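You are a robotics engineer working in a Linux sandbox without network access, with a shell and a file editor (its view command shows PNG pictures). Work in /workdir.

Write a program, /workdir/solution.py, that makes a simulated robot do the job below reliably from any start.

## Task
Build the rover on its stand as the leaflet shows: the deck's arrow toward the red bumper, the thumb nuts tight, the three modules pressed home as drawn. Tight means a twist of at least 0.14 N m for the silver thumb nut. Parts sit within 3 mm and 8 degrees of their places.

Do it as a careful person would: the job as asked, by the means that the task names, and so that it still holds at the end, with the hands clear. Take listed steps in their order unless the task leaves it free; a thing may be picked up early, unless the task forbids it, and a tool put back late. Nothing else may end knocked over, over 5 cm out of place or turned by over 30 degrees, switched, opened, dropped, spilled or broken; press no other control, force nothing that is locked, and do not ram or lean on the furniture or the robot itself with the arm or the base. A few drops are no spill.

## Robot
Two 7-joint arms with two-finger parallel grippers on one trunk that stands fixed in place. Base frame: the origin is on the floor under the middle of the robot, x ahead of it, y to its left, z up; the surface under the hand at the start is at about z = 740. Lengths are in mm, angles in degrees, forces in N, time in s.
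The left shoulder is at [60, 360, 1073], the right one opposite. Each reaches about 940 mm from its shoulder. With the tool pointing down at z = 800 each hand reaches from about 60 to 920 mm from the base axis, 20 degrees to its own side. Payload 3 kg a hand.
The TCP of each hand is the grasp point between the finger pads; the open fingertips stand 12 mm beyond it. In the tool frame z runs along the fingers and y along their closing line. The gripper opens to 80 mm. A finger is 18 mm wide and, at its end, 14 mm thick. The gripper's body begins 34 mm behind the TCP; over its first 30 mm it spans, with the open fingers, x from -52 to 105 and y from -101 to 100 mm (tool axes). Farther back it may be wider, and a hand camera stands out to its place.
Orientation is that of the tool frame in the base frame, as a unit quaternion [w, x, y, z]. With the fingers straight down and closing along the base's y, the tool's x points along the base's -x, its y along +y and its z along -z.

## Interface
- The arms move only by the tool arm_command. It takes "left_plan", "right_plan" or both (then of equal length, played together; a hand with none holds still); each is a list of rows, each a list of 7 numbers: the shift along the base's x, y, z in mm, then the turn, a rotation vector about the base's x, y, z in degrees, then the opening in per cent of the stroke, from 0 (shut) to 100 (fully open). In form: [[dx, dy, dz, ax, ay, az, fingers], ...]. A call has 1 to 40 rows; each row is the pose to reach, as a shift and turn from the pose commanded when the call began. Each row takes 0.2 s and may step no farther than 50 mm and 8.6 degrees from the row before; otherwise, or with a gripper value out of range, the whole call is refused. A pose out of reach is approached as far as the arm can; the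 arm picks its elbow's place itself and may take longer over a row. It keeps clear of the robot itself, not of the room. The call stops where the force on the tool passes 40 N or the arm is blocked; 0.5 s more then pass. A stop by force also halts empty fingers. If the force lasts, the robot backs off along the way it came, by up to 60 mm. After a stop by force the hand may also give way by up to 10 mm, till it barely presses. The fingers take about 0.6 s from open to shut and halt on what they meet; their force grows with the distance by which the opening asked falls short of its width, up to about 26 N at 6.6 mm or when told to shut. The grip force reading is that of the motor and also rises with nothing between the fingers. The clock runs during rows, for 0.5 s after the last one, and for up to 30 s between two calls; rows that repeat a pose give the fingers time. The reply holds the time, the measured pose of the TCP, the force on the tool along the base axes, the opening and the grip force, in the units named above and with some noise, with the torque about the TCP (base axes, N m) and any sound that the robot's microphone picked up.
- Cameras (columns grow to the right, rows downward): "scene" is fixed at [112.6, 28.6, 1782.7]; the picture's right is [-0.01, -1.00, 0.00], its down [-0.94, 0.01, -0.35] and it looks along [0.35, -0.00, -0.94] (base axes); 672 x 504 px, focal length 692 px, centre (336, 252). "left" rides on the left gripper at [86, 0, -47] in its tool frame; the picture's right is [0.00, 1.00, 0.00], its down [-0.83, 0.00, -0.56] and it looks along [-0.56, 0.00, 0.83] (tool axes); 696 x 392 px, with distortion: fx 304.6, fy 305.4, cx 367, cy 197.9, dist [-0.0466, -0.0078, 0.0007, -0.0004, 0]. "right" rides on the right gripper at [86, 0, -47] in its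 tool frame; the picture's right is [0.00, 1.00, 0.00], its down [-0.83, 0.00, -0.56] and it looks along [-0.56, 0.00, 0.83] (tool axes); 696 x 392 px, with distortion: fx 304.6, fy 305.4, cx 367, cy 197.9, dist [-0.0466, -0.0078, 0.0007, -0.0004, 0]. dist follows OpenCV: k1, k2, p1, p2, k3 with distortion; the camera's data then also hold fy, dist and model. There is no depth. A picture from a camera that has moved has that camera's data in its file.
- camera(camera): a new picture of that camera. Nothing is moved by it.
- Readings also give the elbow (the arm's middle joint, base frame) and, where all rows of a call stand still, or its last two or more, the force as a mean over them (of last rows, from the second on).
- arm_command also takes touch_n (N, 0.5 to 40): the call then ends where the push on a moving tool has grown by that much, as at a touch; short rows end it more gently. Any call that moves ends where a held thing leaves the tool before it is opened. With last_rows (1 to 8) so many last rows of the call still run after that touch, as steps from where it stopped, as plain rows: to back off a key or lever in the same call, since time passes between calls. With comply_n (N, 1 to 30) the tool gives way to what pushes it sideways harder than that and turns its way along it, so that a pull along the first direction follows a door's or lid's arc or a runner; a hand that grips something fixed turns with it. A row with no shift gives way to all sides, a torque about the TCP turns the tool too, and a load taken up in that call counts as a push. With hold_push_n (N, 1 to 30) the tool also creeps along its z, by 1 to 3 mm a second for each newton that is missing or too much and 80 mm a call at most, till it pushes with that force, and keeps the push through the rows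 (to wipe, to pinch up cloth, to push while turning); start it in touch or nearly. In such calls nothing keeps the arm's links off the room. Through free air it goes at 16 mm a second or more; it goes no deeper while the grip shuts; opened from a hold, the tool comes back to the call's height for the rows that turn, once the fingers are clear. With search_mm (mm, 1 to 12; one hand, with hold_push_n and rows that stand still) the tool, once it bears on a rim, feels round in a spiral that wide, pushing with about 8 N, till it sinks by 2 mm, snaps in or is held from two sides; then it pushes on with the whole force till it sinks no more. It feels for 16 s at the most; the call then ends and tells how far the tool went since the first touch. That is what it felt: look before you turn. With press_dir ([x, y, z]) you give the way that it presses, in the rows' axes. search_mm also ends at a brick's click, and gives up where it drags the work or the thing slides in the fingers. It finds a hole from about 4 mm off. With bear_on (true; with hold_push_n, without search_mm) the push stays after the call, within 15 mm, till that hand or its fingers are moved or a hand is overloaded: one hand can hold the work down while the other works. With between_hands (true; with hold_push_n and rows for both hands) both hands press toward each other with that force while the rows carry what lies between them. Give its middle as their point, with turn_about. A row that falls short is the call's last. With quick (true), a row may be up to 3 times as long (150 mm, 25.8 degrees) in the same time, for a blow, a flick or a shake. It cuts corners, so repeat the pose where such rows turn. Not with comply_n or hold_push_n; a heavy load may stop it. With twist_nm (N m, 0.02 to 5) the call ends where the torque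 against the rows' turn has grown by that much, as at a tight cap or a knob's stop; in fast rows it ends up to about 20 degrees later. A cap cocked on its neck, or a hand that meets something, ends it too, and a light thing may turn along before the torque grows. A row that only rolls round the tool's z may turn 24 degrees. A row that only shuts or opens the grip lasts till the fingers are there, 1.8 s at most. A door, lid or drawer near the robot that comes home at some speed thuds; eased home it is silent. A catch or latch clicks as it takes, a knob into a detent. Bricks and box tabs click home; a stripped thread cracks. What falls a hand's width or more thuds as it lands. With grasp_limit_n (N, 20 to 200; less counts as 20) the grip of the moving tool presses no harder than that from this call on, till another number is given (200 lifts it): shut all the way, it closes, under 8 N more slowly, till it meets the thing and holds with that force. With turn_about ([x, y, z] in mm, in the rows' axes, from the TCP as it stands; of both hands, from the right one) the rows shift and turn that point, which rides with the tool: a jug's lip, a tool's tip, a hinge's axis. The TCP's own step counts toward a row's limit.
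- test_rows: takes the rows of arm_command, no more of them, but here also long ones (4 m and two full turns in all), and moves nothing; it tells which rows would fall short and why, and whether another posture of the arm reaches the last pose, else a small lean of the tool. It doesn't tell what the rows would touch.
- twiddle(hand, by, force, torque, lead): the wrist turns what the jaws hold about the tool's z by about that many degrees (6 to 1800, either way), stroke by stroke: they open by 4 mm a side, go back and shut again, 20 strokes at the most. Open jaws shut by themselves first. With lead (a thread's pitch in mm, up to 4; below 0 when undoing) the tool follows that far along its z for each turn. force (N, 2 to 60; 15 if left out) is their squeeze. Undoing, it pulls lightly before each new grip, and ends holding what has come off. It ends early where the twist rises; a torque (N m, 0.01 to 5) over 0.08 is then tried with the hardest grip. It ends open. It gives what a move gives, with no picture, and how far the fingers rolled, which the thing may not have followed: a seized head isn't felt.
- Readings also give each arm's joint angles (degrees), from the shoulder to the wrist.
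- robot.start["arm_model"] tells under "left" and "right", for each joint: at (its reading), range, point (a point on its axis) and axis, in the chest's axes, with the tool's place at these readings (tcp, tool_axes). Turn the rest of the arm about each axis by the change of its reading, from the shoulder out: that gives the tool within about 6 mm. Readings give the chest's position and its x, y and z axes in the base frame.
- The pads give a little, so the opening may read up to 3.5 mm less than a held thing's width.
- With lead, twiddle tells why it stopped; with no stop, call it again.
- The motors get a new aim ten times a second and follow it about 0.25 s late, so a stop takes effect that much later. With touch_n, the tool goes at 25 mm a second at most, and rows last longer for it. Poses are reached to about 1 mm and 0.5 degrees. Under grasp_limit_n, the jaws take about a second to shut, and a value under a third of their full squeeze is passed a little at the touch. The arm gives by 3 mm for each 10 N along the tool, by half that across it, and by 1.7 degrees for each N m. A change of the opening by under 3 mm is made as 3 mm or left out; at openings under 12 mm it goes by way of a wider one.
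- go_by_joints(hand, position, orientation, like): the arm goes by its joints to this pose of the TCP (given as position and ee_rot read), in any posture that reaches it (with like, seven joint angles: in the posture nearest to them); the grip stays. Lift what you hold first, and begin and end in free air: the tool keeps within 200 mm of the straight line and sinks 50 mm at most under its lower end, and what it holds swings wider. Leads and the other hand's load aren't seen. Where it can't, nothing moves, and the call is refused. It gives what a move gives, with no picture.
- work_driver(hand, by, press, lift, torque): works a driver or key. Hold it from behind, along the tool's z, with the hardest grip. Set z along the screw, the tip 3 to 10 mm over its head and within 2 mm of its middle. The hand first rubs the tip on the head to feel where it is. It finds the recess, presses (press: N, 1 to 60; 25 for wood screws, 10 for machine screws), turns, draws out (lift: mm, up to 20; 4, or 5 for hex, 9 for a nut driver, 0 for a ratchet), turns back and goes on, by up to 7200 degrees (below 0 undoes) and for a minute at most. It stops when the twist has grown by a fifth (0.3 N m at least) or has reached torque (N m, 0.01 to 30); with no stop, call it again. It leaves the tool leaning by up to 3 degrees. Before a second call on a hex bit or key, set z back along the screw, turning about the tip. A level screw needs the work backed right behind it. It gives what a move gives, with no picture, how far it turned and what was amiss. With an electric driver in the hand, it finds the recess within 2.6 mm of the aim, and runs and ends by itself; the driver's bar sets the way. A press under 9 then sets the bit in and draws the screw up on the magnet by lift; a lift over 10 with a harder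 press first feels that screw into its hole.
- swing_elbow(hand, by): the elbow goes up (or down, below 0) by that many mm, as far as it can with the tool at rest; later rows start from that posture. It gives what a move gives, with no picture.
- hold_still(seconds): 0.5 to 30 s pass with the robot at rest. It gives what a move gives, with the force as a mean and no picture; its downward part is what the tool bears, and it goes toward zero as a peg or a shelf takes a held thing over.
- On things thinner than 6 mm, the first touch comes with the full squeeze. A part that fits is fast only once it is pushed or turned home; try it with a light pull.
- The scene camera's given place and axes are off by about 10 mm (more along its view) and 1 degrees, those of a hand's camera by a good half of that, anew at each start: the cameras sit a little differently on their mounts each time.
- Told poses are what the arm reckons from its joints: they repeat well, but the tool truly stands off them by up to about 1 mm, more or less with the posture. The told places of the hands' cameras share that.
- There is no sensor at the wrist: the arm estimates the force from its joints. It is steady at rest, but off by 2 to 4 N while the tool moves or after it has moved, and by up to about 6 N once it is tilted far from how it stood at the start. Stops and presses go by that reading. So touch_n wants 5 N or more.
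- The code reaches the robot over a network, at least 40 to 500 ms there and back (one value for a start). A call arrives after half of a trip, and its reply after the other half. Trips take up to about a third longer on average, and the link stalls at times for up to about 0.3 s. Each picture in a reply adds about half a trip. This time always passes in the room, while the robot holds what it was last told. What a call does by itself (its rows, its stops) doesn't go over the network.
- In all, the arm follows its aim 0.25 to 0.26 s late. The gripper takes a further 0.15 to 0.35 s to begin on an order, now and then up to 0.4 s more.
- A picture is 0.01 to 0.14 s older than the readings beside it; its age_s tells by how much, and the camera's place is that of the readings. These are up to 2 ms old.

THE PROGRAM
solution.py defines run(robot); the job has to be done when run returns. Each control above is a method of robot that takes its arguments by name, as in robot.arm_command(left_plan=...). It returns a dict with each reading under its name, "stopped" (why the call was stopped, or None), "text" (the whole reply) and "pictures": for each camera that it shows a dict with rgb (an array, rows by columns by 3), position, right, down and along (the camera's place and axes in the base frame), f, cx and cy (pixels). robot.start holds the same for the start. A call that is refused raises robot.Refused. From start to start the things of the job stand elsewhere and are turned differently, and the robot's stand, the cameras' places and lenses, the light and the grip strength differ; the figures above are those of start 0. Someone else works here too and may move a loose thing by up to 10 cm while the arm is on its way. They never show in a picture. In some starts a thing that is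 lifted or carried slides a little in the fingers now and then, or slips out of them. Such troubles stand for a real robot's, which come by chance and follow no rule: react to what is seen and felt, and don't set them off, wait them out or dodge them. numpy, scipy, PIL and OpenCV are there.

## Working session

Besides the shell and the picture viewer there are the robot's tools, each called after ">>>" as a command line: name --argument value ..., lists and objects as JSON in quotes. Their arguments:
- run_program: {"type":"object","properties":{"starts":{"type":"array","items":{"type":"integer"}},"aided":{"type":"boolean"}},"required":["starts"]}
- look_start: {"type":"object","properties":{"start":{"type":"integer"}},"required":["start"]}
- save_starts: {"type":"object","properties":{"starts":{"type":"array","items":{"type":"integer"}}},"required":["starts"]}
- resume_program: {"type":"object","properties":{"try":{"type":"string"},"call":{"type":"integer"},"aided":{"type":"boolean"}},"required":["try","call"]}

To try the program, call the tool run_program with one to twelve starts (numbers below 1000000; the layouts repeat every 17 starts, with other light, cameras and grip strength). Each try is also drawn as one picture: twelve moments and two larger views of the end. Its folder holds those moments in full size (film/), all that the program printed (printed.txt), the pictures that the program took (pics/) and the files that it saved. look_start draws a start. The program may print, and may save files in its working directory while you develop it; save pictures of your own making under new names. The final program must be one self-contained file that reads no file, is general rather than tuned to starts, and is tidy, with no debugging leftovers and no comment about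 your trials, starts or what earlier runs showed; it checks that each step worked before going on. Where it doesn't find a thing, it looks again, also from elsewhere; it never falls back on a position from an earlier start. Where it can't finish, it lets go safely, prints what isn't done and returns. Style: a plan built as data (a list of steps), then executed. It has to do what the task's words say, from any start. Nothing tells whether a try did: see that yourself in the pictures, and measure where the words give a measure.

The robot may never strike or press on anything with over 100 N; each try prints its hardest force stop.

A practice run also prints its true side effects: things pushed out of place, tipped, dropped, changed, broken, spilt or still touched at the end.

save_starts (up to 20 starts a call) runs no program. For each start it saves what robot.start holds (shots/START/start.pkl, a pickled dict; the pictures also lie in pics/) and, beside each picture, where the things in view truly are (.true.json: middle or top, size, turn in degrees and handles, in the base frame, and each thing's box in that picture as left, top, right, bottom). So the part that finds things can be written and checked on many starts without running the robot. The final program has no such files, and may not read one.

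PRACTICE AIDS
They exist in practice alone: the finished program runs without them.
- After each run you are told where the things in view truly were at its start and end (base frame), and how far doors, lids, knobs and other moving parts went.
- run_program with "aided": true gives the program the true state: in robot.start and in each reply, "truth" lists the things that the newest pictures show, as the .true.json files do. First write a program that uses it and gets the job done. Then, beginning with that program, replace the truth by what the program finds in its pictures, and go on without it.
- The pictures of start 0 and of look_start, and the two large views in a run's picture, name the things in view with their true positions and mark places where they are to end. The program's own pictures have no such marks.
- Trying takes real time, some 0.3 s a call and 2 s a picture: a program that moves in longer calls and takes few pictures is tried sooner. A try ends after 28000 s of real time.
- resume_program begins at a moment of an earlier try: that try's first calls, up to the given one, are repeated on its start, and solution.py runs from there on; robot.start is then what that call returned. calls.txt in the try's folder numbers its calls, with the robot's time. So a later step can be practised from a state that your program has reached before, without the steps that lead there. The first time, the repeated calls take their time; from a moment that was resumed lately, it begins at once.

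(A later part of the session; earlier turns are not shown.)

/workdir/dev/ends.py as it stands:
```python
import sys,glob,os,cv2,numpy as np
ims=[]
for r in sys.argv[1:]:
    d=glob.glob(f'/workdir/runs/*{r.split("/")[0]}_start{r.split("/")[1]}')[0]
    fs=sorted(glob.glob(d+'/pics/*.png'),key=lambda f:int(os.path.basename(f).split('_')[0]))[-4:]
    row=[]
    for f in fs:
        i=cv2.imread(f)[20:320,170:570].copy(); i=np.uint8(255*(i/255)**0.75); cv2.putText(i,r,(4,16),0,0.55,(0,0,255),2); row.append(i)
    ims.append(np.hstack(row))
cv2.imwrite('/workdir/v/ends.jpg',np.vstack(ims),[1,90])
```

```bash
cd /workdir/dev; cat src/f_arm.py src/i_hands.py
```

```text
# ---------------------------------------------------------------- the arms

class Linkage:
    """The kinematics of one arm, for many postures at once."""

    def __init__(self, start, side):
        model, chest = start["arm_model"][side], pose(start["chest position"], np.transpose(start["chest axes"]))
        self.zero, self.points = np.array(model["at"]), outward(chest, model["point"])
        self.axes = unit(model["axis"]) @ chest[:3, :3].T
        self.tool = tool_pose(start, side)
        self.low, self.high = np.array(model["range"], float).T
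        self.low[3], self.low[5], self.high[3] = 27, -26, 176

    def forward(self, joints):
        """Tool poses, wrist places, and how the tools move with each joint (in units of 200 mm and of radians)."""
        axes, at, spins, pivots = np.eye(3)[None], np.zeros((len(joints), 3)), [], []
        for axis, point, change in zip(self.axes, self.points, np.radians(joints - self.zero).T[..., None, None]):
            pivots.append(at + axes @ point)
            cross = np.cross(np.eye(3), axis)
            axes = axes @ (np.eye(3) + np.sin(change) * cross + (1 - np.cos(change)) * (cross @ cross))
            spins.append(axes @ axis)
            at = pivots[-1] - axes @ point
        tools, spins = pose(at, axes) @ self.tool, np.stack(spins, 1)
        sweeps = np.cross(spins, tools[:, None, :3, 3] - np.stack(pivots, 1)) / 200
        return tools, pivots[5], np.concatenate([sweeps, spins], 2)

    def solve(self, tools):
        """Elbow-up postures for tool poses, their wrist places, and their strain: from 0, infinite out of reach."""
        wrists = tools[:, :3, 3] - 200 * tools[:, :3, 2] - self.points[0]
        bearing = np.degrees(np.arctan2(wrists[:, 1], wrists[:, 0]))
        yaw = np.degrees(np.arctan2(-tools[:, 1, 0] - tools[:, 0, 1], tools[:, 1, 1] - tools[:, 0, 0]))
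        way = np.sign(self.axes[0, 2])
        joints = np.tile([0.0, 15, 0, 120, 0, 45, 0], (len(tools), 1))
        joints[:, 0], joints[:, 6] = way * bearing, way * (bearing - yaw)
        ease = np.array([1, 1, 0.05, 1, 1, 1, 1])[:, None]
        for _ in range(10):
            reached, wrists, rates = self.forward(joints)
            miss = difference(reached, tools) / np.repeat([200, np.degrees(1)], 3)
            push = np.linalg.solve(rates.swapaxes(1, 2) @ (ease * rates) + 1e-3 * np.eye(6), miss[..., None])
            change = np.degrees(ease * rates @ push)[..., 0]
            joints += change * np.minimum(1, 25 / (abs(change).max(1, keepdims=True) + 1e-9))
        middle = (self.low[6] + self.high[6]) / 2
        joints[:, 6] = (joints[:, 6] - middle + 180) % 360 + middle - 180
        room = np.minimum(joints - self.low, self.high - joints).min(1)
        strain = ramp(room, 25, 6) ** 2 + ramp(abs(joints[:, 4]), 45, 130) + ramp(abs(joints[:, 2]), 10, 30)
        fine = (room > 6) & (length(miss) < 0.01) & (abs(joints[:, 4]) < 130) & (abs(joints[:, 2]) < 30)
        return joints, wrists, np.where(fine, strain, np.inf)


def tool_pose(readings, side):
    w, x, y, z = readings[side + "_ee_rot"]
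    return pose(readings[side + "_position"], Rotation.from_quat([x, y, z, w]).as_matrix())


def tool_axes(yaw, lean=0):
    """Fingers down; the camera looks toward yaw, and more steeply as lean grows."""
    return turn(yaw * Z) @ turn((180 + lean) * Y)


def backed_off(tools, far):
    return tools @ pose(-far * Z)


class Setback(Exception):
    """Something didn't go as planned and has to be tried anew, after a look round the spot if one is given."""

    def __init__(self, message, spot=None):
        super().__init__(message)
        self.spot = spot


class Arm:
    """One arm with its hand, its camera and what it holds. Its poses are in the frame that it has been given."""

    def __init__(self, robot, side):
        self.robot, self.side, self.outside = robot, side, 1 if side == "left" else -1
        self.linkage = Linkage(robot.start, side)
        self.reply, self.commanded, self.jaws = robot.start, tool_pose(robot.start, side), STROKE
        self.mount = inverse(self.commanded) @ camera_pose(robot.start["pictures"][side])
        self.frame, self.correction = np.eye(4), np.eye(4)
        self.load, self.held, self.barred, self.snapped = None, np.eye(4), [], False

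    def reading(self, name):
        return np.array(self.reply[f"{self.side}_{name}"], float)

    @property
    def tool(self):
        return inverse(self.frame) @ tool_pose(self.reply, self.side)

    @property
    def aim(self):
        return inverse(self.frame) @ self.commanded

    def strain(self, tools):
        """How awkward these tool poses are for this arm; infinite where it can't take them."""
        _, wrists, strain = self.linkage.solve(self.frame @ tools)
        ends = np.array([wrists, (self.frame @ tools)[:, :3, 3]])
        crossing = np.max(-self.outside * ends[..., 1], 0)
        other_arm = length(ends[..., :2] - self.linkage.points[0, :2] * (1, -1)).min(0)
        folded = length(wrists - self.linkage.points[1])
        along, _, high = inward(self.frame, wrists).T
        fine = (crossing < 280) & (high > 165) & (along < WALL - 95) & (other_arm > 235) & (wrists[:, 0] > 120)
        strain = strain + ramp(crossing, 0, 280) ** 2 + ramp(high, 215, 165) + ramp(other_arm, 300, 235)
        strain += ramp(folded, 280, 220) + ramp(wrists[:, 0], 200, 120)
        for mm, degrees in (apart(refused, tools) for refused in self.barred):
            strain += 6 * ramp(mm, 160, 80) * ramp(degrees, 60, 15)
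        return np.where(fine, strain, np.inf)

    def play(self, poses, jaws=None, **guards):
        """Takes the tool through poses, with one opening or one for each; tells whether it went all the way."""
        openings = np.broadcast_to(np.clip(self.jaws if jaws is None else jaws, 0, STROKE), len(poses))
        for first in range(0, len(poses), 40):
            part = self.frame @ np.array(poses[first:first + 40])
            rows = np.c_[difference(self.commanded, part), 100 * openings[first:first + 40] / STROKE]
            self.reply = self.robot.arm_command(**{f"{self.side}_plan": rows.tolist()}, **guards)
            self.commanded, self.jaws = part[-1], rows[-1, 6] * STROKE / 100
            self.snapped |= self.heard("snap")
            short = "out of reach" in self.reply["text"]
            if short:
                self.barred.append(poses[-1])
            if short or self.reply["stopped"]:
                self.commanded = tool_pose(self.reply, self.side)
                return False
        return True

    def slide(self, goal, step=35, **guards):
        """Goes straight to a pose, so many mm a row, and slower at the end."""
        six = difference(self.aim, goal)
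        count = int(np.ceil(max(length(six[:3]) / step, length(six[3:]) / 7, 1)))
        shares = np.r_[np.arange(1, count), count - 0.3, count] / count
        return self.play(stepped(self.aim, shares[:, None] * six), **guards)

    def set_jaws(self, opening):
        if abs(opening - self.jaws) > 1:
            self.play([self.aim] * 2, opening)
        return self.reading("opening")

    def grip(self, limit=200):
        self.play([self.aim] * 2, 0, grasp_limit_n=limit)
        return self.reading("opening")

    def heard(self, sound):
        return any(line.startswith("heard") and sound in line for line in self.reply["text"].splitlines())

    def posture(self, goal):
        joints = self.linkage.solve((self.frame @ goal)[None])[0]
        return np.clip(joints[0], self.linkage.low + 2, self.linkage.high - 2)

    def swing(self, goal, like=None):
        """Goes to a pose by the joints, and ends with the elbow up; tells whether the robot found a way."""
        target, like = self.frame @ goal, self.posture(goal) if like is None else like
        x, y, z, w = Rotation.from_matrix(target[:3, :3]).as_quat().tolist()
        try:
            self.reply = self.robot.go_by_joints(hand=self.side, position=target[:3, 3].tolist(),
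                                                 orientation=[w, x, y, z], like=like.tolist())
        except self.robot.Refused:
            return False
        self.commanded = target
        if self.reply["stopped"] or max(apart(self.tool, goal)) > 4:
            self.commanded = tool_pose(self.reply, self.side)
            raise self.stoppage()
        return True

    def stoppage(self):
        """The setback of a move that fell short; where the hand met something, it names the spot under it."""
        why = self.reply["stopped"] or "no way there"
        return Setback(f"the {self.side} hand didn't get all the way ({why})",
                       self.tool[:3, 3] - 30 * Z if "force" in why else None)

    def cross(self, goal):
        """Swings to a pose, in short hops where the robot finds no long way; a pose that it won't take is barred."""
        if self.swing(goal):
            return True
        postures = np.linspace(self.reading("joint angles"), self.posture(goal), 6)[1:-1]
        for number, (hop, posture) in enumerate(zip(inverse(self.frame) @ self.linkage.forward(postures)[0], postures)):
            if (self.swing(hop, posture) or number < 2 and self.slide(hop, 20)) and self.swing(goal):
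                return True
        self.barred.append(goal)
        return False

    def settle(self, goal, within=0.3, **guards):
        """Creeps to a pose till the tool is measured there; the aim then differs by what the joints stick."""
        free = self.slide(goal, 6, **guards)
        for _ in range(4):
            miss = difference(self.tool, goal)
            if not free or length(self.reading("wrist_force")) > 9 or not within < length(miss[:3] * (1, 1, 0.5)) < 3:
                break
            free = self.play([stepped(self.aim, 0.7 * miss)])
        return free and apart(self.tool, goal)[0] < 2

    def sink(self, lowest, lag=2.6):
        """Lowers the tool to a height, or till it lags behind its aim, as it does by 3 mm for each 10 N."""
        free = self.tool[2, 3] - self.aim[2, 3]
        while self.tool[2, 3] > lowest and self.tool[2, 3] - self.aim[2, 3] < free + lag:
            if not self.slide(moved(self.aim, -np.clip(self.tool[2, 3] - lowest, 1, lag + 0.4) * Z), 3):
                break

    def eyes(self, tools):
        return (tools @ self.mount @ self.correction)[..., :3, 3]

    def viewpoint(self, spot, far, axes):
        """The tool pose, with these axes, from which the camera looks at a spot."""
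        camera = self.mount @ self.correction
        return pose(spot - axes @ outward(camera, (0, -0.1 * far, far)), axes)

    def pause(self, seconds):
        self.reply = self.robot.hold_still(seconds=seconds)

    def look(self):
        self.pause(0.5)
        picture = self.robot.camera(camera=self.side)["pictures"][self.side]
        return View(picture, self.mount, self.reading("opening")).placed(self.frame, self.correction)


# ---------------------------------------------------------------- moving, looking, taking and leaving

# Where each hand looks on its own side of the table: x, y, and the camera's yaw and lean.
SURVEY = [(150, -60, -70, 5), (380, -30, -60, 10), (360, -140, 0, 28), (200, -140, 0, 12), (50, -140, 0, 28),
          (20, 0, 80, -12), (180, -130, 90, 10), (330, 20, 100, 10), (370, 90, 160, 28), (210, 90, 180, 16),
          (50, 100, 180, 28), (230, -60, 170, 48)]
NEAR = (150, 190, 240)
# The most that the wrist reads under the weight of a part, the reading's error included.
HEAVIEST_PART = 7
# The push at which a hand that is coming down has met something unforeseen.
BUMP = 18
# From this y on, a load is well away from the table's near edge.
INLAND = -115


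def hand_points(arm, tools):
    """Points on the hand and its load, for each tool pose."""
    points = [carried(tools, PALM_SHELL), finger_points(tools, arm.reading("opening"))]
    return np.concatenate(points + ([carried(tools @ arm.held, arm.load.kind.skin)] if arm.load else []), 1)


class Hands:
    """The two arms at the table, of which one works at a time."""

    def __init__(self, robot):
        self.arms, self.scene, self.working = [Arm(robot, "left"), Arm(robot, "right")], None, None
        self.refused = robot.Refused

    def rest_pose(self, arm):
        return inverse(arm.frame) @ pose((400, 400 * arm.outside, 1200), tool_axes(0))

    def lookout(self, arm, ahead=520, aside=220):
        return inverse(arm.frame) @ pose((ahead, aside * arm.outside, 1120), tool_axes(0, 18))

    def by_turn(self):
        """The arms, the one at work first."""
        return sorted(self.arms, key=lambda arm: arm is not self.working)

    def nearer_arm(self, spot):
        return max(self.arms, key=lambda arm: arm.outside * outward(arm.frame, spot)[1] + 160 * (arm is self.working))

    def retire(self):
        if self.working:
            self.travel(self.working, self.rest_pose(self.working))
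        self.working = None

    def travel(self, arm, goal, opening=None):
        """Takes the hand up, across and down to a pose, as low as is clear of everything; the jaws are set aloft."""
        if arm is not self.working:
            self.retire()
            self.working = arm
        relief, shares = self.scene.relief(arm.load).wider[15], np.linspace(0, 1, 30)[:, None]
        near = abs(arm.posture(goal) - arm.reading("joint angles")).max() < 12
        for rise in range(0, 260, 12):
            level = min(arm.aim[2, 3], goal[2, 3]) + rise
            first, last = (moved(end, max(level - end[2, 3], 0) * Z) for end in (arm.aim, goal))
            if near:
                way = stepped(first, shares * difference(first, last))
            else:
                joints = arm.reading("joint angles") + (arm.posture(first) - arm.posture(arm.aim) + 180) % 360 - 180
                way = inverse(arm.frame) @ arm.linkage.forward(joints + shares * (arm.posture(last) - joints))[0]
            if headroom(relief, hand_points(arm, way)).min() > (6 if near else 24):
                break
        free = apart(arm.aim, first)[0] < 1 or arm.slide(first, 25 if arm.load else 35)
        free = free and (arm.slide(last, 20) if near else arm.cross(last))
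        if free and opening is not None:
            arm.set_jaws(opening)
        if not (free and (apart(last, goal)[0] < 1 or arm.slide(goal, 14, touch_n=BUMP))):
            raise arm.stoppage()

    def way_inland(self, arm, tool):
        """Tool poses that take the load from near the table's edge in over the mat, as low as is clear."""
        short = INLAND - outward(tool @ arm.held, arm.load.kind.shape.middle)[1]
        relief, shares = self.scene.relief(arm.load).wider[6], np.linspace(0, 1, 10)
        for rise, far, aside in itertools.product(range(0, 41, 10), (short, 0.7 * short), (0, -0.7, 0.7)):
            way = moved(tool, rise * Z + np.outer(shares, far * (Y + aside * X) + 10 * Z))
            if far > 15 and headroom(relief, hand_points(arm, way)).min() > 8 and np.isfinite(arm.strain(way).max()):
                return [way[0]] * bool(rise) + [way[-1]]
        return []

    def carry(self, arm, goal):
        """Takes the load to a pose; near the table's edge it is kept low, so that it wouldn't fall off."""
        leaving, (over, *arriving) = self.way_inland(arm, arm.aim), self.way_inland(arm, goal)[::-1] + [goal]
        if not all(arm.slide(tool, 20) for tool in leaving):
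            raise arm.stoppage()
        self.travel(arm, over)
        if not all(arm.slide(tool, 20, touch_n=BUMP) for tool in arriving):
            raise arm.stoppage()

    def observe(self, arm, spot, eyes=(), then=None, fars=NEAR, but=None):
        """A picture of a spot from where nothing hides it, and from another side than the given eyes."""
        tools = np.array([arm.viewpoint(spot, far, tool_axes(yaw, lean))
                          for far in fars for yaw in range(0, 360, 15) for lean in (-16, 0, 14, 28)])
        relief, sights = self.scene.relief(but), arm.eyes(tools) - spot
        costs = arm.strain(tools) + length(sights) / 60 + 3 * ramp(angle(sights, Z), 32, 60)
        costs += 20 * ramp(headroom(relief.wider[15], hand_points(arm, tools)), 25, 10)
        for shift in 8 * directions(6) * (1, 1, 0):
            costs += 0.6 * (clearance(relief, spot + shift + np.linspace(0.08, 0.9, 40)[:, None] * sights[:, None]) < 0)
        for eye in eyes:
            costs += 3 * ramp(angle(sights, eye - spot), 50, 10)
        postures = arm.linkage.solve(arm.frame @ tools)[0]
        costs += abs(postures - (arm.reading("joint angles") if then is None else arm.posture(then))).max(1) / 150
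        if np.isinf(costs.min()):
            raise Setback(f"the {arm.side} hand can't get a look at the place")
        self.travel(arm, tools[costs.argmin()])
        return arm.look()

    def look_round(self, spot, count, fars, but=None):
        arm, views = self.nearer_arm(spot), []
        arm.set_jaws(STROKE)
        for _ in range(count):
            views.append(self.observe(arm, spot, [view.eye for view in views], fars=fars, but=but))
        return views

    def sweep(self, arm, turned=0):
        """Pictures of one hand's side of the table."""
        views = []
        for x, y, yaw, lean in SURVEY:
            spot, leans = np.array([-arm.outside * x, y, 15]), lean + np.array([0, -8, 8, -16, 16, -28, 28])
            tools = np.array([arm.viewpoint(spot, 230, tool_axes(90 - arm.outside * yaw + turned + more, tilt))
                              for more in (0, 25, -25) for tilt in leans])
            clear = headroom(self.scene.relief().wider[15], hand_points(arm, tools)) > 25
            for tool in tools[clear & (arm.strain(tools) < 1.5)][:1]:
                self.travel(arm, tool)
                arm.set_jaws(STROKE)
                views.append(arm.look())
        return views

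    def refind(self, thing, views):
        """Corrects a part's pose from new pictures, and from more in case of doubt; one that is gone is struck off."""
        kind, others, relief = thing.kind, self.scene.bodies(thing), self.scene.relief(thing)
        finding = confirm(kind, thing.pose, views, others)
        if not (finding and credible(finding)):
            for _ in range(2):
                eyes = [view.eye for view in views]
                views = views + [self.observe(self.working, thing.spot, eyes, fars=NEAR[1:], but=thing)]
            finding = confirm(kind, thing.pose, views, others)
        if not (finding and credible(finding) and finding.share > 0.62):
            finding = identify(thing.spot, [kind], views, others, relief) or finding
        lenient = kind.round or thing in self.scene.once_lost
        if not (finding and (credible(finding) or lenient and plausible(finding) or borne_out(finding, views, others))):
            self.scene.lose(thing)
            raise Setback(f"the {kind.name} isn't where it was")
        thing.pose = likest(kind, thing.pose, at_rest(finding, views, others, relief).pose)

    def take(self, thing, transfer):
        """Looks at a part from two sides, grasps it as planned and lifts it."""
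        arm, kind, planned, (_, tool, opening) = transfer.arm, thing.kind, thing.pose, transfer.pick
        ready = backed_off(tool, 50)
        views = [self.observe(arm, thing.spot, [arm.eyes(ready)], ready, but=thing)]
        arm.set_jaws(opening)
        self.travel(arm, ready)
        self.refind(thing, views + [arm.look()])
        shifts = np.array(list(itertools.product((0, -1, 1, -2, 2), (0, -0.8, 0.8), (0, -0.7, -1.4, -2.1))))
        tools = thing.pose @ inverse(planned) @ tool @ pose(shifts)
        relief = self.scene.relief(thing)
        costs = crowding(relief, tools, opening) + pinching(relief, tools, transfer.width) + 0.6 * length(shifts)
        mm, degrees = apart(planned, thing.pose)
        if mm > 8 or degrees > 12 or np.isinf(costs.min()):
            raise Setback(f"the {kind.name} lies otherwise than it seemed")
        tool = tools[costs.argmin()]
        if apart(arm.aim, ready)[0] > 1:
            self.travel(arm, ready)
        self.scene.shunned.append(tool)
        if not (arm.settle(backed_off(tool, 20), 0.7) and arm.settle(tool, 0.5, touch_n=14)):
            raise Setback(f"the fingers met something beside the {kind.name}", thing.spot)
        arm.load = thing
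        width = arm.grip()
        arm.held = moved(transfer.held, inward(arm.tool, tools[0, :3, 3]) * (1, 0, 1))
        if not -3.6 < width - transfer.width < 1.5:
            self.let_go(arm, opening)
            raise Setback(f"the jaws missed the {kind.name}", thing.spot)
        self.lift(arm, way_out(kind, thing.pose, tool, width, relief), opening)
        self.scene.shunned.pop()

    def lift(self, arm, shift, opening):
        """Draws the load out and up, and weighs it on the way: where more than the part comes along, it is put back."""
        thing, start, out = arm.load, arm.aim, moved(arm.aim, shift)
        for poses in (moved(start, np.array([0.3 * shift, 0.6 * shift, shift, shift + 5 * Z])),
                      moved(out, np.outer((12, 20), Z))):
            if not arm.play(poses):
                raise Setback(f"the {thing.kind.name} didn't come up", thing.spot)
            if arm.reading("wrist_force")[2] < -HEAVIEST_PART:
                arm.slide(out, 3)
                arm.slide(start, 3)
                self.let_go(arm, opening)
                raise Setback(f"something came up with the {thing.kind.name}", thing.spot)

    def let_go(self, arm, opening):
        """Opens the jaws and draws them back."""
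        if arm.load:
            arm.load.pose, arm.load = arm.tool @ arm.held, None
        arm.set_jaws(opening)
        arm.play([backed_off(arm.aim, back) for back in (3, 8, 16, 27, 40, 50)])

    def study_load(self, arm):
        """Takes a picture and corrects from it how the load sits in the fingers."""
        view, kind = arm.look(), arm.load.kind
        if view.opening < 4:
            raise Setback(f"the {kind.name} has slipped out")
        others = [(shape, inverse(view.tool) @ where) for shape, where in self.scene.bodies(arm.load)]
        view.placed(view.told_tool, arm.correction)
        arm.held = fit_held(kind, arm.held, view, others)
        return view.placed(arm.frame, arm.correction)

    def set_down(self, arm, put):
        """Stands the load on the bench, with the tool about as planned."""
        self.carry(arm, moved(put.tool, 22 * Z))
        self.study_load(arm)
        thing, relief = arm.load, self.scene.relief(arm.load)
        down = min(headroom(relief, outward(arm.aim @ arm.held, thing.kind.skin)) + 0.6,
                   headroom(relief, finger_points(arm.aim[None], put.opening))[0] - 0.5)
        arm.slide(moved(arm.aim, -down * Z), 5, touch_n=12)
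        self.let_go(arm, put.opening)
        thing.pose = toppled(thing.kind, thing.pose, relief)

    def set_aside(self, arm):
        """Leaves the load, as it is held now, at a free place or else where it came from."""
        kind, relief = arm.load.kind, self.scene.relief(arm.load)
        stops = [(number, stop) for number, rest in enumerate(kind.steady_rests)
                 for stop in stops_for(kind, rest, arm.tool[:3, 3], relief, 40)]
        dislikes, stops = map(np.array, zip(*stops, (8, arm.load.pose)))
        tools = moved(stops @ inverse(arm.held), np.array([0, 2, 5, 9, 16])[:, None, None] * Z)
        costs = slant(-tools[..., 2, 2]) + np.arange(5)[:, None] ** 1.5 + dislikes
        reach, = best_reaches(relief, [arm], tools.reshape(1, -1, 4, 4), arm.reading("opening")[None],
                              costs.reshape(1, -1))
        if np.isinf(reach.cost[0]):
            raise Setback(f"there is no place to set the {kind.name} down")
        self.set_down(arm, Reach(*(column[0] for column in reach)))

    def drag(self, thing):
        """Drags a part that no hand can grasp into the open, under the fingertips; tells whether there was a way."""
        way = best_drag(thing.kind, thing.pose, self.scene.relief(thing), self.by_turn())
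        if way:
            _, arm, tool, opening, shift = way
            self.travel(arm, backed_off(tool, 50), opening)
            self.scene.shunned.append(tool)
            if arm.settle(moved(tool, 3.5 * Z), 0.7, touch_n=10):
                arm.sink(tool[2, 3] - 2, 1.2)
                arm.slide(moved(arm.aim, shift), 4, touch_n=14)
                thing.pose = moved(thing.pose, shift)
            arm.slide(moved(arm.tool, 4 * Z), 4)
            self.let_go(arm, opening)
        return bool(way)

    def recover(self):
        """After a setback: brings the working hand into free air, with nothing in it."""
        arm = self.working
        if not arm:
            return
        arm.pause(1.5)
        if arm.load and arm.reading("opening") < 4:
            arm.load.pose = lowered(arm.load.kind, arm.tool @ arm.held, self.scene.relief(arm.load))
            self.scene.lose(arm.load)
            arm.load = None
        if arm.load and apart(arm.tool @ arm.held, arm.load.pose)[0] < 5:
            self.let_go(arm, arm.reading("opening") + 6)
        if headroom(self.scene.relief(arm.load).wider[15], hand_points(arm, arm.tool[None]))[0] < 20:
            arm.slide(moved(arm.tool, 45 * Z) if arm.load else backed_off(arm.tool, 35), 8)
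        if arm.load:
            self.study_load(arm)
            self.set_aside(arm)

    def withdraw(self):
        """Leaves whatever is held on the bench, and takes the hands away."""
        for _ in range(3):
            try:
                self.recover()
                return self.retire()
            except (Setback, self.refused) as trouble:
                print(f"take the hands away: {trouble}")
```

```bash
cd /workdir; ls runs/045_start1028 | head; cat runs/045_start1028/printed.txt; head -5 runs/045_start1028/calls.txt | cut -c1-400; cat dev/calls.py; cat dev/replay.py; cat dev/z_dev.py; cat dev/x_fresh.py
```

```text
calls.txt
film
film.png
pics
printed.txt
solution.py
place the front right wheel drive: the wheel drive lies otherwise than it seemed
The rover is built.
1 1.6 s go_by_joints
2 3.6 s go_by_joints
3 4.8 s hold_still
4 5.1 s camera
5 6.4 s hold_still
import sys,glob
r=sys.argv[1]; d=glob.glob(f'/workdir/runs/*{r.split("/")[0]}_start{r.split("/")[1]}')[0]
t=0; out=[]
for n,s,_,name in (l.split() for l in open(d+'/calls.txt')):
    s=float(s)
    if int(sys.argv[2])<=int(n)<=int(sys.argv[3]): out.append((f"[{n}@{s:.0f}]" if name=='camera' else name[0]+(f"{s-t:.1f}" if len(sys.argv)>4 or s-t>6 else '')))
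    t=s
print(' '.join(out))
"""rebuild(run) -> Builder calibrated from a final-build run's own pictures; B.v(n, opening) gives a View"""
from lib import *
import json
def rebuild(r):
    d=rundir(r)+'/pics/'; names={int(f.split('_')[0]):f[:-4] for f in os.listdir(d) if f.endswith('.png') and not f.startswith('000')}
    ns=sorted(names); B=restore('31/269',min(int(os.path.basename(f)[2:-4]) for f in glob.glob(rundir('31/269')+'/ck*.pkl') if int(os.path.basename(f)[2:-4])>50))
    def v(n,opening=80):
        arm=[a for a in B.arms if a.side in names[n]][0]; p=json.load(open(d+names[n]+'.json')); p['rgb']=cv2.imread(d+names[n]+'.png')[...,::-1].copy()
        w=View(p,arm.mount,opening).placed(arm.frame,arm.correction); w.n=n; return w
    todo=list(ns)
    for a in B.arms: a.swing=lambda *x:True; a.look=lambda:v(todo.pop(0)); a.correction=np.eye(4)
    def sweep(arm):
        out=[]
        while arm.side in names[todo[0]] and len(out)<12: out.append(v(todo.pop(0)))
        return out
    B.sweep=sweep; B.find_kit(); B.v,B.ns=v,ns
    return B
def target(v,z=10):
    ray=v.pose[:3,:3]@unit(np.array([0,-0.1,1])); return (v.eye+ray*(z-v.eye[2])/ray[2])[:2].round().astype(int).tolist()
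def keep(B,name):
    pickle.dump(([(a.frame,a.correction) for a in B.arms],[([tuple(x) for x in s.solids],s.step,p) for s,p in B.scene.fixed[2:]],[(t.kind.name,t.pose) for t in B.scene.things]),open(f'cache/{name}.pkl','wb'))


# ================================================================ development wrapper
import pickle, time, os, sys, traceback, glob
np.set_printoptions(precision=1, suppress=True, linewidth=200)
cv2.setNumThreads(1)
_OUT = open('log.txt', 'w'); _T0 = time.time(); _TR = []; _N = [0]; _TS = [0]
def say(*a): print(f'#{_N[0]}', *a, file=_OUT, flush=True)
def fmt(p): return f"({p[0,3]:.1f},{p[1,3]:.1f},{p[2,3]:.1f} t{angle(p[:3,2],Z):.0f})"
def six(a, b): return ' '.join(f'{v:.1f}' for v in difference(a, b))
class Spy:
    def __init__(s, r): s.r = r; s.start = r.start; s.Refused = r.Refused
    def __getattr__(s, name):
        def call(**k):
            t = time.time()
            try: r = getattr(s.r, name)(**k)
            except s.Refused as e: say('REFUSED', name, e); raise
            if r.get('truth'): _TR.append((_N[0] + 1, r['truth'])); pickle.dump(_TR, open('truth.pkl', 'wb'))
            _N[0] += 1; _TS[0] = r.get('time_s', _TS[0])
            h = k.get('hand') or ('left' if 'left_plan' in k else 'right' if 'right_plan' in k else None)
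            extra = [l[:170] for l in r['text'].split('\n') if not l.startswith(('left_', 'right_', 'chest', 'time_s', 'stops so far', 'left joints allow', 'right joints allow'))]
            if h: say('  .', name[:3], h[0], len(k.get(h + '_plan', [])), r[h + '_position'], 'F', r[h + '_wrist_force'], 'M', r[h + '_wrist_torque'], 'op', r[h + '_opening'], r[h + '_finger_force'], f"q{np.array(r[h + '_joint angles']).astype(int).tolist()} {time.time() - t:.1f}s")
            if h and extra: say('  NOTE', extra)
            return r
        return call
def wrap(owner, name, after=None, before=None):
    f = owner[name] if isinstance(owner, dict) else getattr(owner, name)
    def g(*a, **k):
        m = before(*a, **k) if before else None
        r = f(*a, **k)
        if after: after(r, m, *a, **k)
        return r
    g.__name__ = name
    owner.__setitem__(name, g) if isinstance(owner, dict) else setattr(owner, name, g)
_B = [None]; os.makedirs('views', exist_ok=True)
def things(b): return [(t.kind.name, t.pose, t.seat and t.seat.name, t.stopovers, t.fast) for t in b.scene.things] if b.scene else []
def _look(v, m, arm):
    d = {k: x for k, x in v.__dict__.items() if k != 'rgb'}
    pickle.dump(dict(view=d, png=cv2.imencode('.png', v.rgb)[1], side=arm.side, things=things(_B[0]), load=arm.load and _B[0].scene.things.index(arm.load), held=arm.held, frame=arm.frame, correction=arm.correction), open(f'views/{_N[0]}.pkl', 'wb')); say('  look')
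wrap(Arm, 'look', _look)
wrap(Hands, 'take', before=lambda s, t, tr: say('TAKE', t.kind.name, fmt(t.pose), f"{tr.arm.side} c{tr.cost:.1f} w{tr.width:.0f} op{tr.pick.opening:.0f}/{tr.put.opening:.0f} {angle(tr.pick.tool[:3,2],-Z):.0f}/{angle(tr.put.tool[:3,2],-Z):.0f} ->", fmt(tr.put.tool @ tr.held)))
wrap(Hands, 'refind', lambda r, m, s, t, v: say(' refind', six(m, t.pose)), lambda s, t, v: t.pose)
wrap(Hands, 'study_load', lambda r, m, s, a: say(' held', six(m, a.held)), lambda s, a: a.held)
wrap(Builder, 'follow_board', lambda r, m, s, *a: m is not s.arms[0].frame and say('REANCHOR', six(np.eye(4), inverse(m) @ s.arms[0].frame)), lambda s, *a: s.arms[0].frame)
wrap(Builder, 'locate_seat', lambda r, m, s, seat, *a: say(' seat', six(seat.pose, r)))
wrap(Hands, 'drag', lambda r, m, s, t: say('DRAG', t.kind.name, r, fmt(m), fmt(t.pose)), lambda s, t: t.pose)
wrap(Arm, 'sink', lambda r, m, a, low, *x: say(f' sink {a.load and a.load.kind.name} above {a.tool[2,3] - low:.1f}', fmt(a.tool @ a.held), 'F', a.reading('wrist_force')))
wrap(Builder, 'push', lambda r, m, s, a, low, *x: say(f' push snap {a.snapped} above {a.tool[2,3] - low - 3:.1f}', 'F', a.reading('wrist_force')))
wrap(Builder, 'stroke', lambda r, m, s, a, t, a0, a1, *x: say(f' stroke {a1 - a0} twist {r[1]:.2f}', fmt(r[0])))
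wrap(Arm, 'settle', lambda r, m, a, g, *x, **k: say('  settle', r, _N[0] - m, six(g, a.tool)), lambda *a, **k: _N[0])
wrap(globals(), 'confirm', lambda r, m, k, w, *a, **kw: say('  confirm', k.name, r and f'{r.score:.2f}/{r.share:.2f} {six(w, r.pose)}'))
wrap(globals(), 'identify', lambda r, m, spot, *a: say('  identify', spot, r and f'{r.kind.name} {r.score:.2f}/{r.share:.2f} {fmt(r.pose)}'))
wrap(globals(), 'fit', lambda r, m, sh, st, *a, **k: sys._getframe(2).f_code.co_name not in ('search', 'confirm') and say('  fit', sys._getframe(2).f_code.co_name, f'{r[1]:.2f}', six(st, r[0])))
_print = print
def print(*a, **k):
    if 'file' not in k: say('PRINT', *a)
    _print(*a, **k)
def checkpoint(b, n):
    arms = [{k: x for k, x in a.__dict__.items() if k not in ('robot', 'linkage', 'reply', 'load')} | dict(link=a.linkage.__dict__) for a in b.arms]
    extra = {k: v for k, v in b.__dict__.items() if k not in ('arms', 'scene', 'working')}
    pickle.dump(dict(step=n, arms=arms, extra=extra, working=b.working and b.working.side, things=things(b), fixed=[([tuple(x) for x in s.solids], s.step, p) for s, p in b.scene.fixed[2:]]), open(f'ck{_N[0]}.pkl', 'wb'))
def restore(robot, f):
    d = pickle.load(open(f, 'rb')); b = Builder.__new__(Builder); b.arms = []; b.__dict__.update(d['extra'])
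    for x in d['arms']:
        a = Arm.__new__(Arm); a.linkage = Linkage.__new__(Linkage); a.linkage.__dict__.update(x.pop('link')); a.__dict__.update(x, robot=robot, reply=robot.start, load=None, snapped=False); b.arms.append(a)
    b.working = next((a for a in b.arms if a.side == d['working']), None)
    b.scene = Scene([(Shape([Solid(*x) for x in s], st), p) for s, st, p in d['fixed']])
    for n, p, seat, so, *fast in d['things']:
        t = Thing(KINDS[n], p); t.fast = any(fast); t.stopovers = so; t.seat = next((s for s in SEATS if s.name == seat), None); b.scene.things.append(t)
    return b, d['step']
RESUME, UNTIL, ONLY = None, 99, None
_attempt, _run, _Builder_init = attempt, run, Builder.__init__
def attempt(b, step, *a, **k):
    _B[0] = b; n = [s.name for s in PLAN].index(step.name) if step.name in [s.name for s in PLAN] else -1
    if n == UNTIL: checkpoint(b, n)
    if n >= UNTIL: return True
    say('STEP', n, step.name, f'sim {_TS[0]:.0f} real {time.time() - _T0:.0f} cpu {time.process_time():.0f}')
    if b.scene and n >= 0: checkpoint(b, n)
    return _attempt(b, step, *a, **k)
def run(robot):
    robot = Spy(robot)
    try:
        if RESUME:
            b, n = restore(robot, RESUME); _B[0] = b; _N[0] = int(RESUME.split('ck')[-1][:-4])
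            if callable(ONLY): ONLY(b)
            else:
                for step in [PLAN[k] for k in ONLY] if ONLY else PLAN[n:]:
                    if not attempt(b, step) and step.needed: break
                b.withdraw()
        else: _run(robot)
    except Exception: say('CRASH', traceback.format_exc()); raise
    import resource
    say('END', f'sim {_TS[0]:.0f} real {time.time() - _T0:.0f} cpu {time.process_time():.0f} mem {resource.getrusage(0).ru_maxrss >> 10}')
_Builder = Builder
def fresh(robot):
    """Starts the job anew in a resumed state of a final-build try."""
    now = robot.start; robot.start = pickle.load(open(SAVED, 'rb')); b = Builder(robot)
    for a in b.arms:
        a.reply = now; a.commanded = tool_pose(now, a.side); a.jaws = float(a.reading('opening'))
    for a in b.arms:
        if a.tool[2, 3] < 1000: a.slide(at_height(a.tool, 1000))
        a.set_jaws(STROKE)
    return b
def _run(robot):
    b = fresh(robot)
    for step in PLAN:
        if not attempt(b, step) and step.needed: break
    if UNTIL > 50: b.withdraw()
```

```bash
cd /workdir/dev; wc -l ../runs/045_start1028/calls.txt; python calls.py 45/1028 1 2000 | fold -w 220; grep -h "stops so far" -r ../runs/*/log.txt | head -3
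```

```text
1177 ../runs/045_start1028/calls.txt
g g h [4@5] h [6@7] g g h [10@16] g h [13@20] g h [16@23] g h [19@26] g h [22@30] g h [25@35] g h [28@38] g h [31@41] g h [34@45] g h [37@49] g h [40@53] g h [43@57] g g h [47@65] g h [50@69] g h [53@73] g h [56@76] g h 
[59@80] g h [62@84] g h [65@88] g h [68@91] g h [71@95] g h [74@99] g h [77@103] g h [80@106] g24.7 h [83@132] a g h [87@140] a a a a a a a a g a h [99@158] a a a a a a a a a a a h [112@173] g h [115@180] g h [118@185] a
 a a a a a a a g a h [130@207] a a a a a a a a h [140@219] g a h [144@226] g h [147@230] a a a a a a a g a h [158@247] a a a a a a a a h [168@259] g21.7 h [171@283] a g h [175@290] a a a a a a g a h [185@307] a a a g17.4
 h [191@332] a g a h [196@338] a a a a a a g a h [206@355] a a a a g a h [214@368] a g a h [219@376] g h [222@381] g7.5 h [225@390] h a g h [230@399] g h [233@406] g h [236@410] g7.5 h [239@420] a g a h [244@426] a a a a
 a a g a h [254@444] a a a a a a a a h [264@456] a g a h [269@467] g h [272@472] a a a a a a a g a h [283@490] a a a a a a a a a h [294@504] g g h [298@514] a a g a h [304@527] a a a a a a a a g a h [316@545] a a a a a a
 a a a a a a a a a a a a a a a a h [340@573] a g a h [345@582] g h [348@587] a a a a a a a g a h [359@603] a a a a a a a a a a a a a a a a a a a h [380@628] a g a h [385@638] g h [388@644] a a a a a a a g a h [399@662] a
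 a a a a a a a a a a a a a a a a a a a a a h [423@690] a g a h [428@698] g h [431@703] a a a a a a a a a a g a h [445@722] a a a a a a a a a a a a a a a a a a a a a a h [469@749] a a g h [474@756] g h [477@761] a h [480@
764] g h [483@770] g7.2 h [486@778] a g a h [491@786] a a a a a a g a h [501@802] a a a a a a a a a a a a a a a a a h [520@824] a g a h [525@833] g h [528@838] a a a a a a a a a a g a h [542@858] a a a a a a a a a h [553
@872] a g a a h [559@883] a a a a a a a a a a a a a a a a a a a a a a a a a a a a a a a a a a a a a a a a a a a a a a a a a a a a a a a a a a a a a a a a a a a a a a a a a a a a a a a a a a a a a a a a a a a a a a a a h 
[657@1051] a g a h [662@1058] a a a a a a a a a a a a a a a a a a a a a a a a a a a a a a a a a a a a a a a a a a a a a a a a a a a a a g a h [719@1149] a g h [723@1156] a a a a a a a g a h [734@1172] a a a a a a a a a a
 h [746@1187] a g a a h [752@1196] a a a a a a a a a a a a a a a a a a a a a a a a a a a a a a a a a a a a a a a a a a a a a a a a a a a a a a a a a a a a a a a a a a a a a a a a a a a a a a a g g h [835@1351] a g h [839
@1358] a a a a a a a g a h [850@1378] a a a a a a a a h [860@1390] a g a a h [866@1401] a a a a a a a a a a a a a a a a a a a a a a a a a a a a a a a a a a a a a a a a a a a a a a a a a a a a a a a g g h [925@1523] a g h
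 [929@1528] a a a a a a a g a h [940@1546] a a a a a a a a a a a h [953@1561] a g6.8 a a h [959@1574] a a a a a a a a a a a a a a a a a a a a a a a a a a a a a a a a a a a a a a a a a a a a a a a a a a a a a a a a a a a 
a g a h [1023@1699] a a g a h [1029@1711] a a a a a a g a h [1039@1729] a h [1042@1732] a a a a a a a a a a a a a a a a a a a a g a h [1066@1763] a g h [1070@1767] a a a a a a a g a h [1081@1786] a a a a a a a a a a a a 
a a a a a a a g a h [1104@1820] a g h [1108@1825] a a a a a a a a a g a a h [1122@1850] a a a g h [1128@1864] g h [1131@1868] a a a a a a a g a h [1142@1888] a a a a a a a a a a a a a a a a a a a a a g h [1166@1916] g h 
[1169@1923] a h [1172@1926] g h [1175@1932] h7.4 g
short right [ 2.  35.8] stopped in row 3 (right hand): the arm was blocked (forearm on something outside); the commanded pose is now the measured one [ 65.  -55.6 -49.7 173.6 -53.   52.3  34.5] ["right hand out of reach, approached as far as the arm can: row 3 (row 3: the arm would meet the robot's body; short by 0.0 mm and 5.0 degrees)", "right joints allow a turn about the tool's z of: [80.0, -110.0]", 'the right forearm leant on something, up to 81 N', 'hardest press of base, trunk or arm so far: 63 N', 'stops so far: 1', 'stopped in row 3 (right hand): the arm was blocked (forearm on something outside); the commanded pose is now the measured one']
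reset 0 [ 125.3  -18.3 -104.8  129.5  -23.8   48.    43.3] -> [1.920e+01 4.800e+00 2.000e-01 1.303e+02 1.000e-01 4.470e+01 2.630e+01] [193.9, -411.1, 1366.0] [162.9, -324.1, 1381.0] [ 0.1  0.6 -0.1 -0.1  0.   0.3] 2.0 ['hardest press of base, trunk or arm so far: 63 N', 'stops so far: 1']
```

```bash
cd /workdir/dev; python ends.py 45/1030 45/1032 45/1028 45/1034
```

```text
(no output)
```

View /workdir/dev/v/ends.jpg

```text
The path /workdir/dev/v/ends.jpg does not exist. Please provide a valid path.
```

```bash
cd /workdir/dev; cat ends.py; ls v | head -20; ls ../runs/045_start1030 ../runs/045_start1030/film; ls ../runs/045_start1030/pics | wc -l; df -h /workdir | tail -1
```

```text
import sys,glob,os,cv2,numpy as np
ims=[]
for r in sys.argv[1:]:
    d=glob.glob(f'/workdir/runs/*{r.split("/")[0]}_start{r.split("/")[1]}')[0]
    fs=sorted(glob.glob(d+'/pics/*.png'),key=lambda f:int(os.path.basename(f).split('_')[0]))[-4:]
    row=[]
    for f in fs:
        i=cv2.imread(f)[20:320,170:570].copy(); i=np.uint8(255*(i/255)**0.75); cv2.putText(i,r,(4,16),0,0.55,(0,0,255),2); row.append(i)
    ims.append(np.hstack(row))
cv2.imwrite('/workdir/v/ends.jpg',np.vstack(ims),[1,90])
../runs/045_start1030:
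calls.txt
film
film.png
pics
printed.txt
solution.py

../runs/045_start1030/film:
00_0s.png
01_47s.png
02_95s.png
03_180s.png
04_283s.png
05_451s.png
06_687s.png
07_852s.png
08_1047s.png
09_1295s.png
10_1612s.png
11_1956s.png
234
/dev/vda        252G   12G   70G  15% /
ls: cannot access 'v': No such file or directory
```

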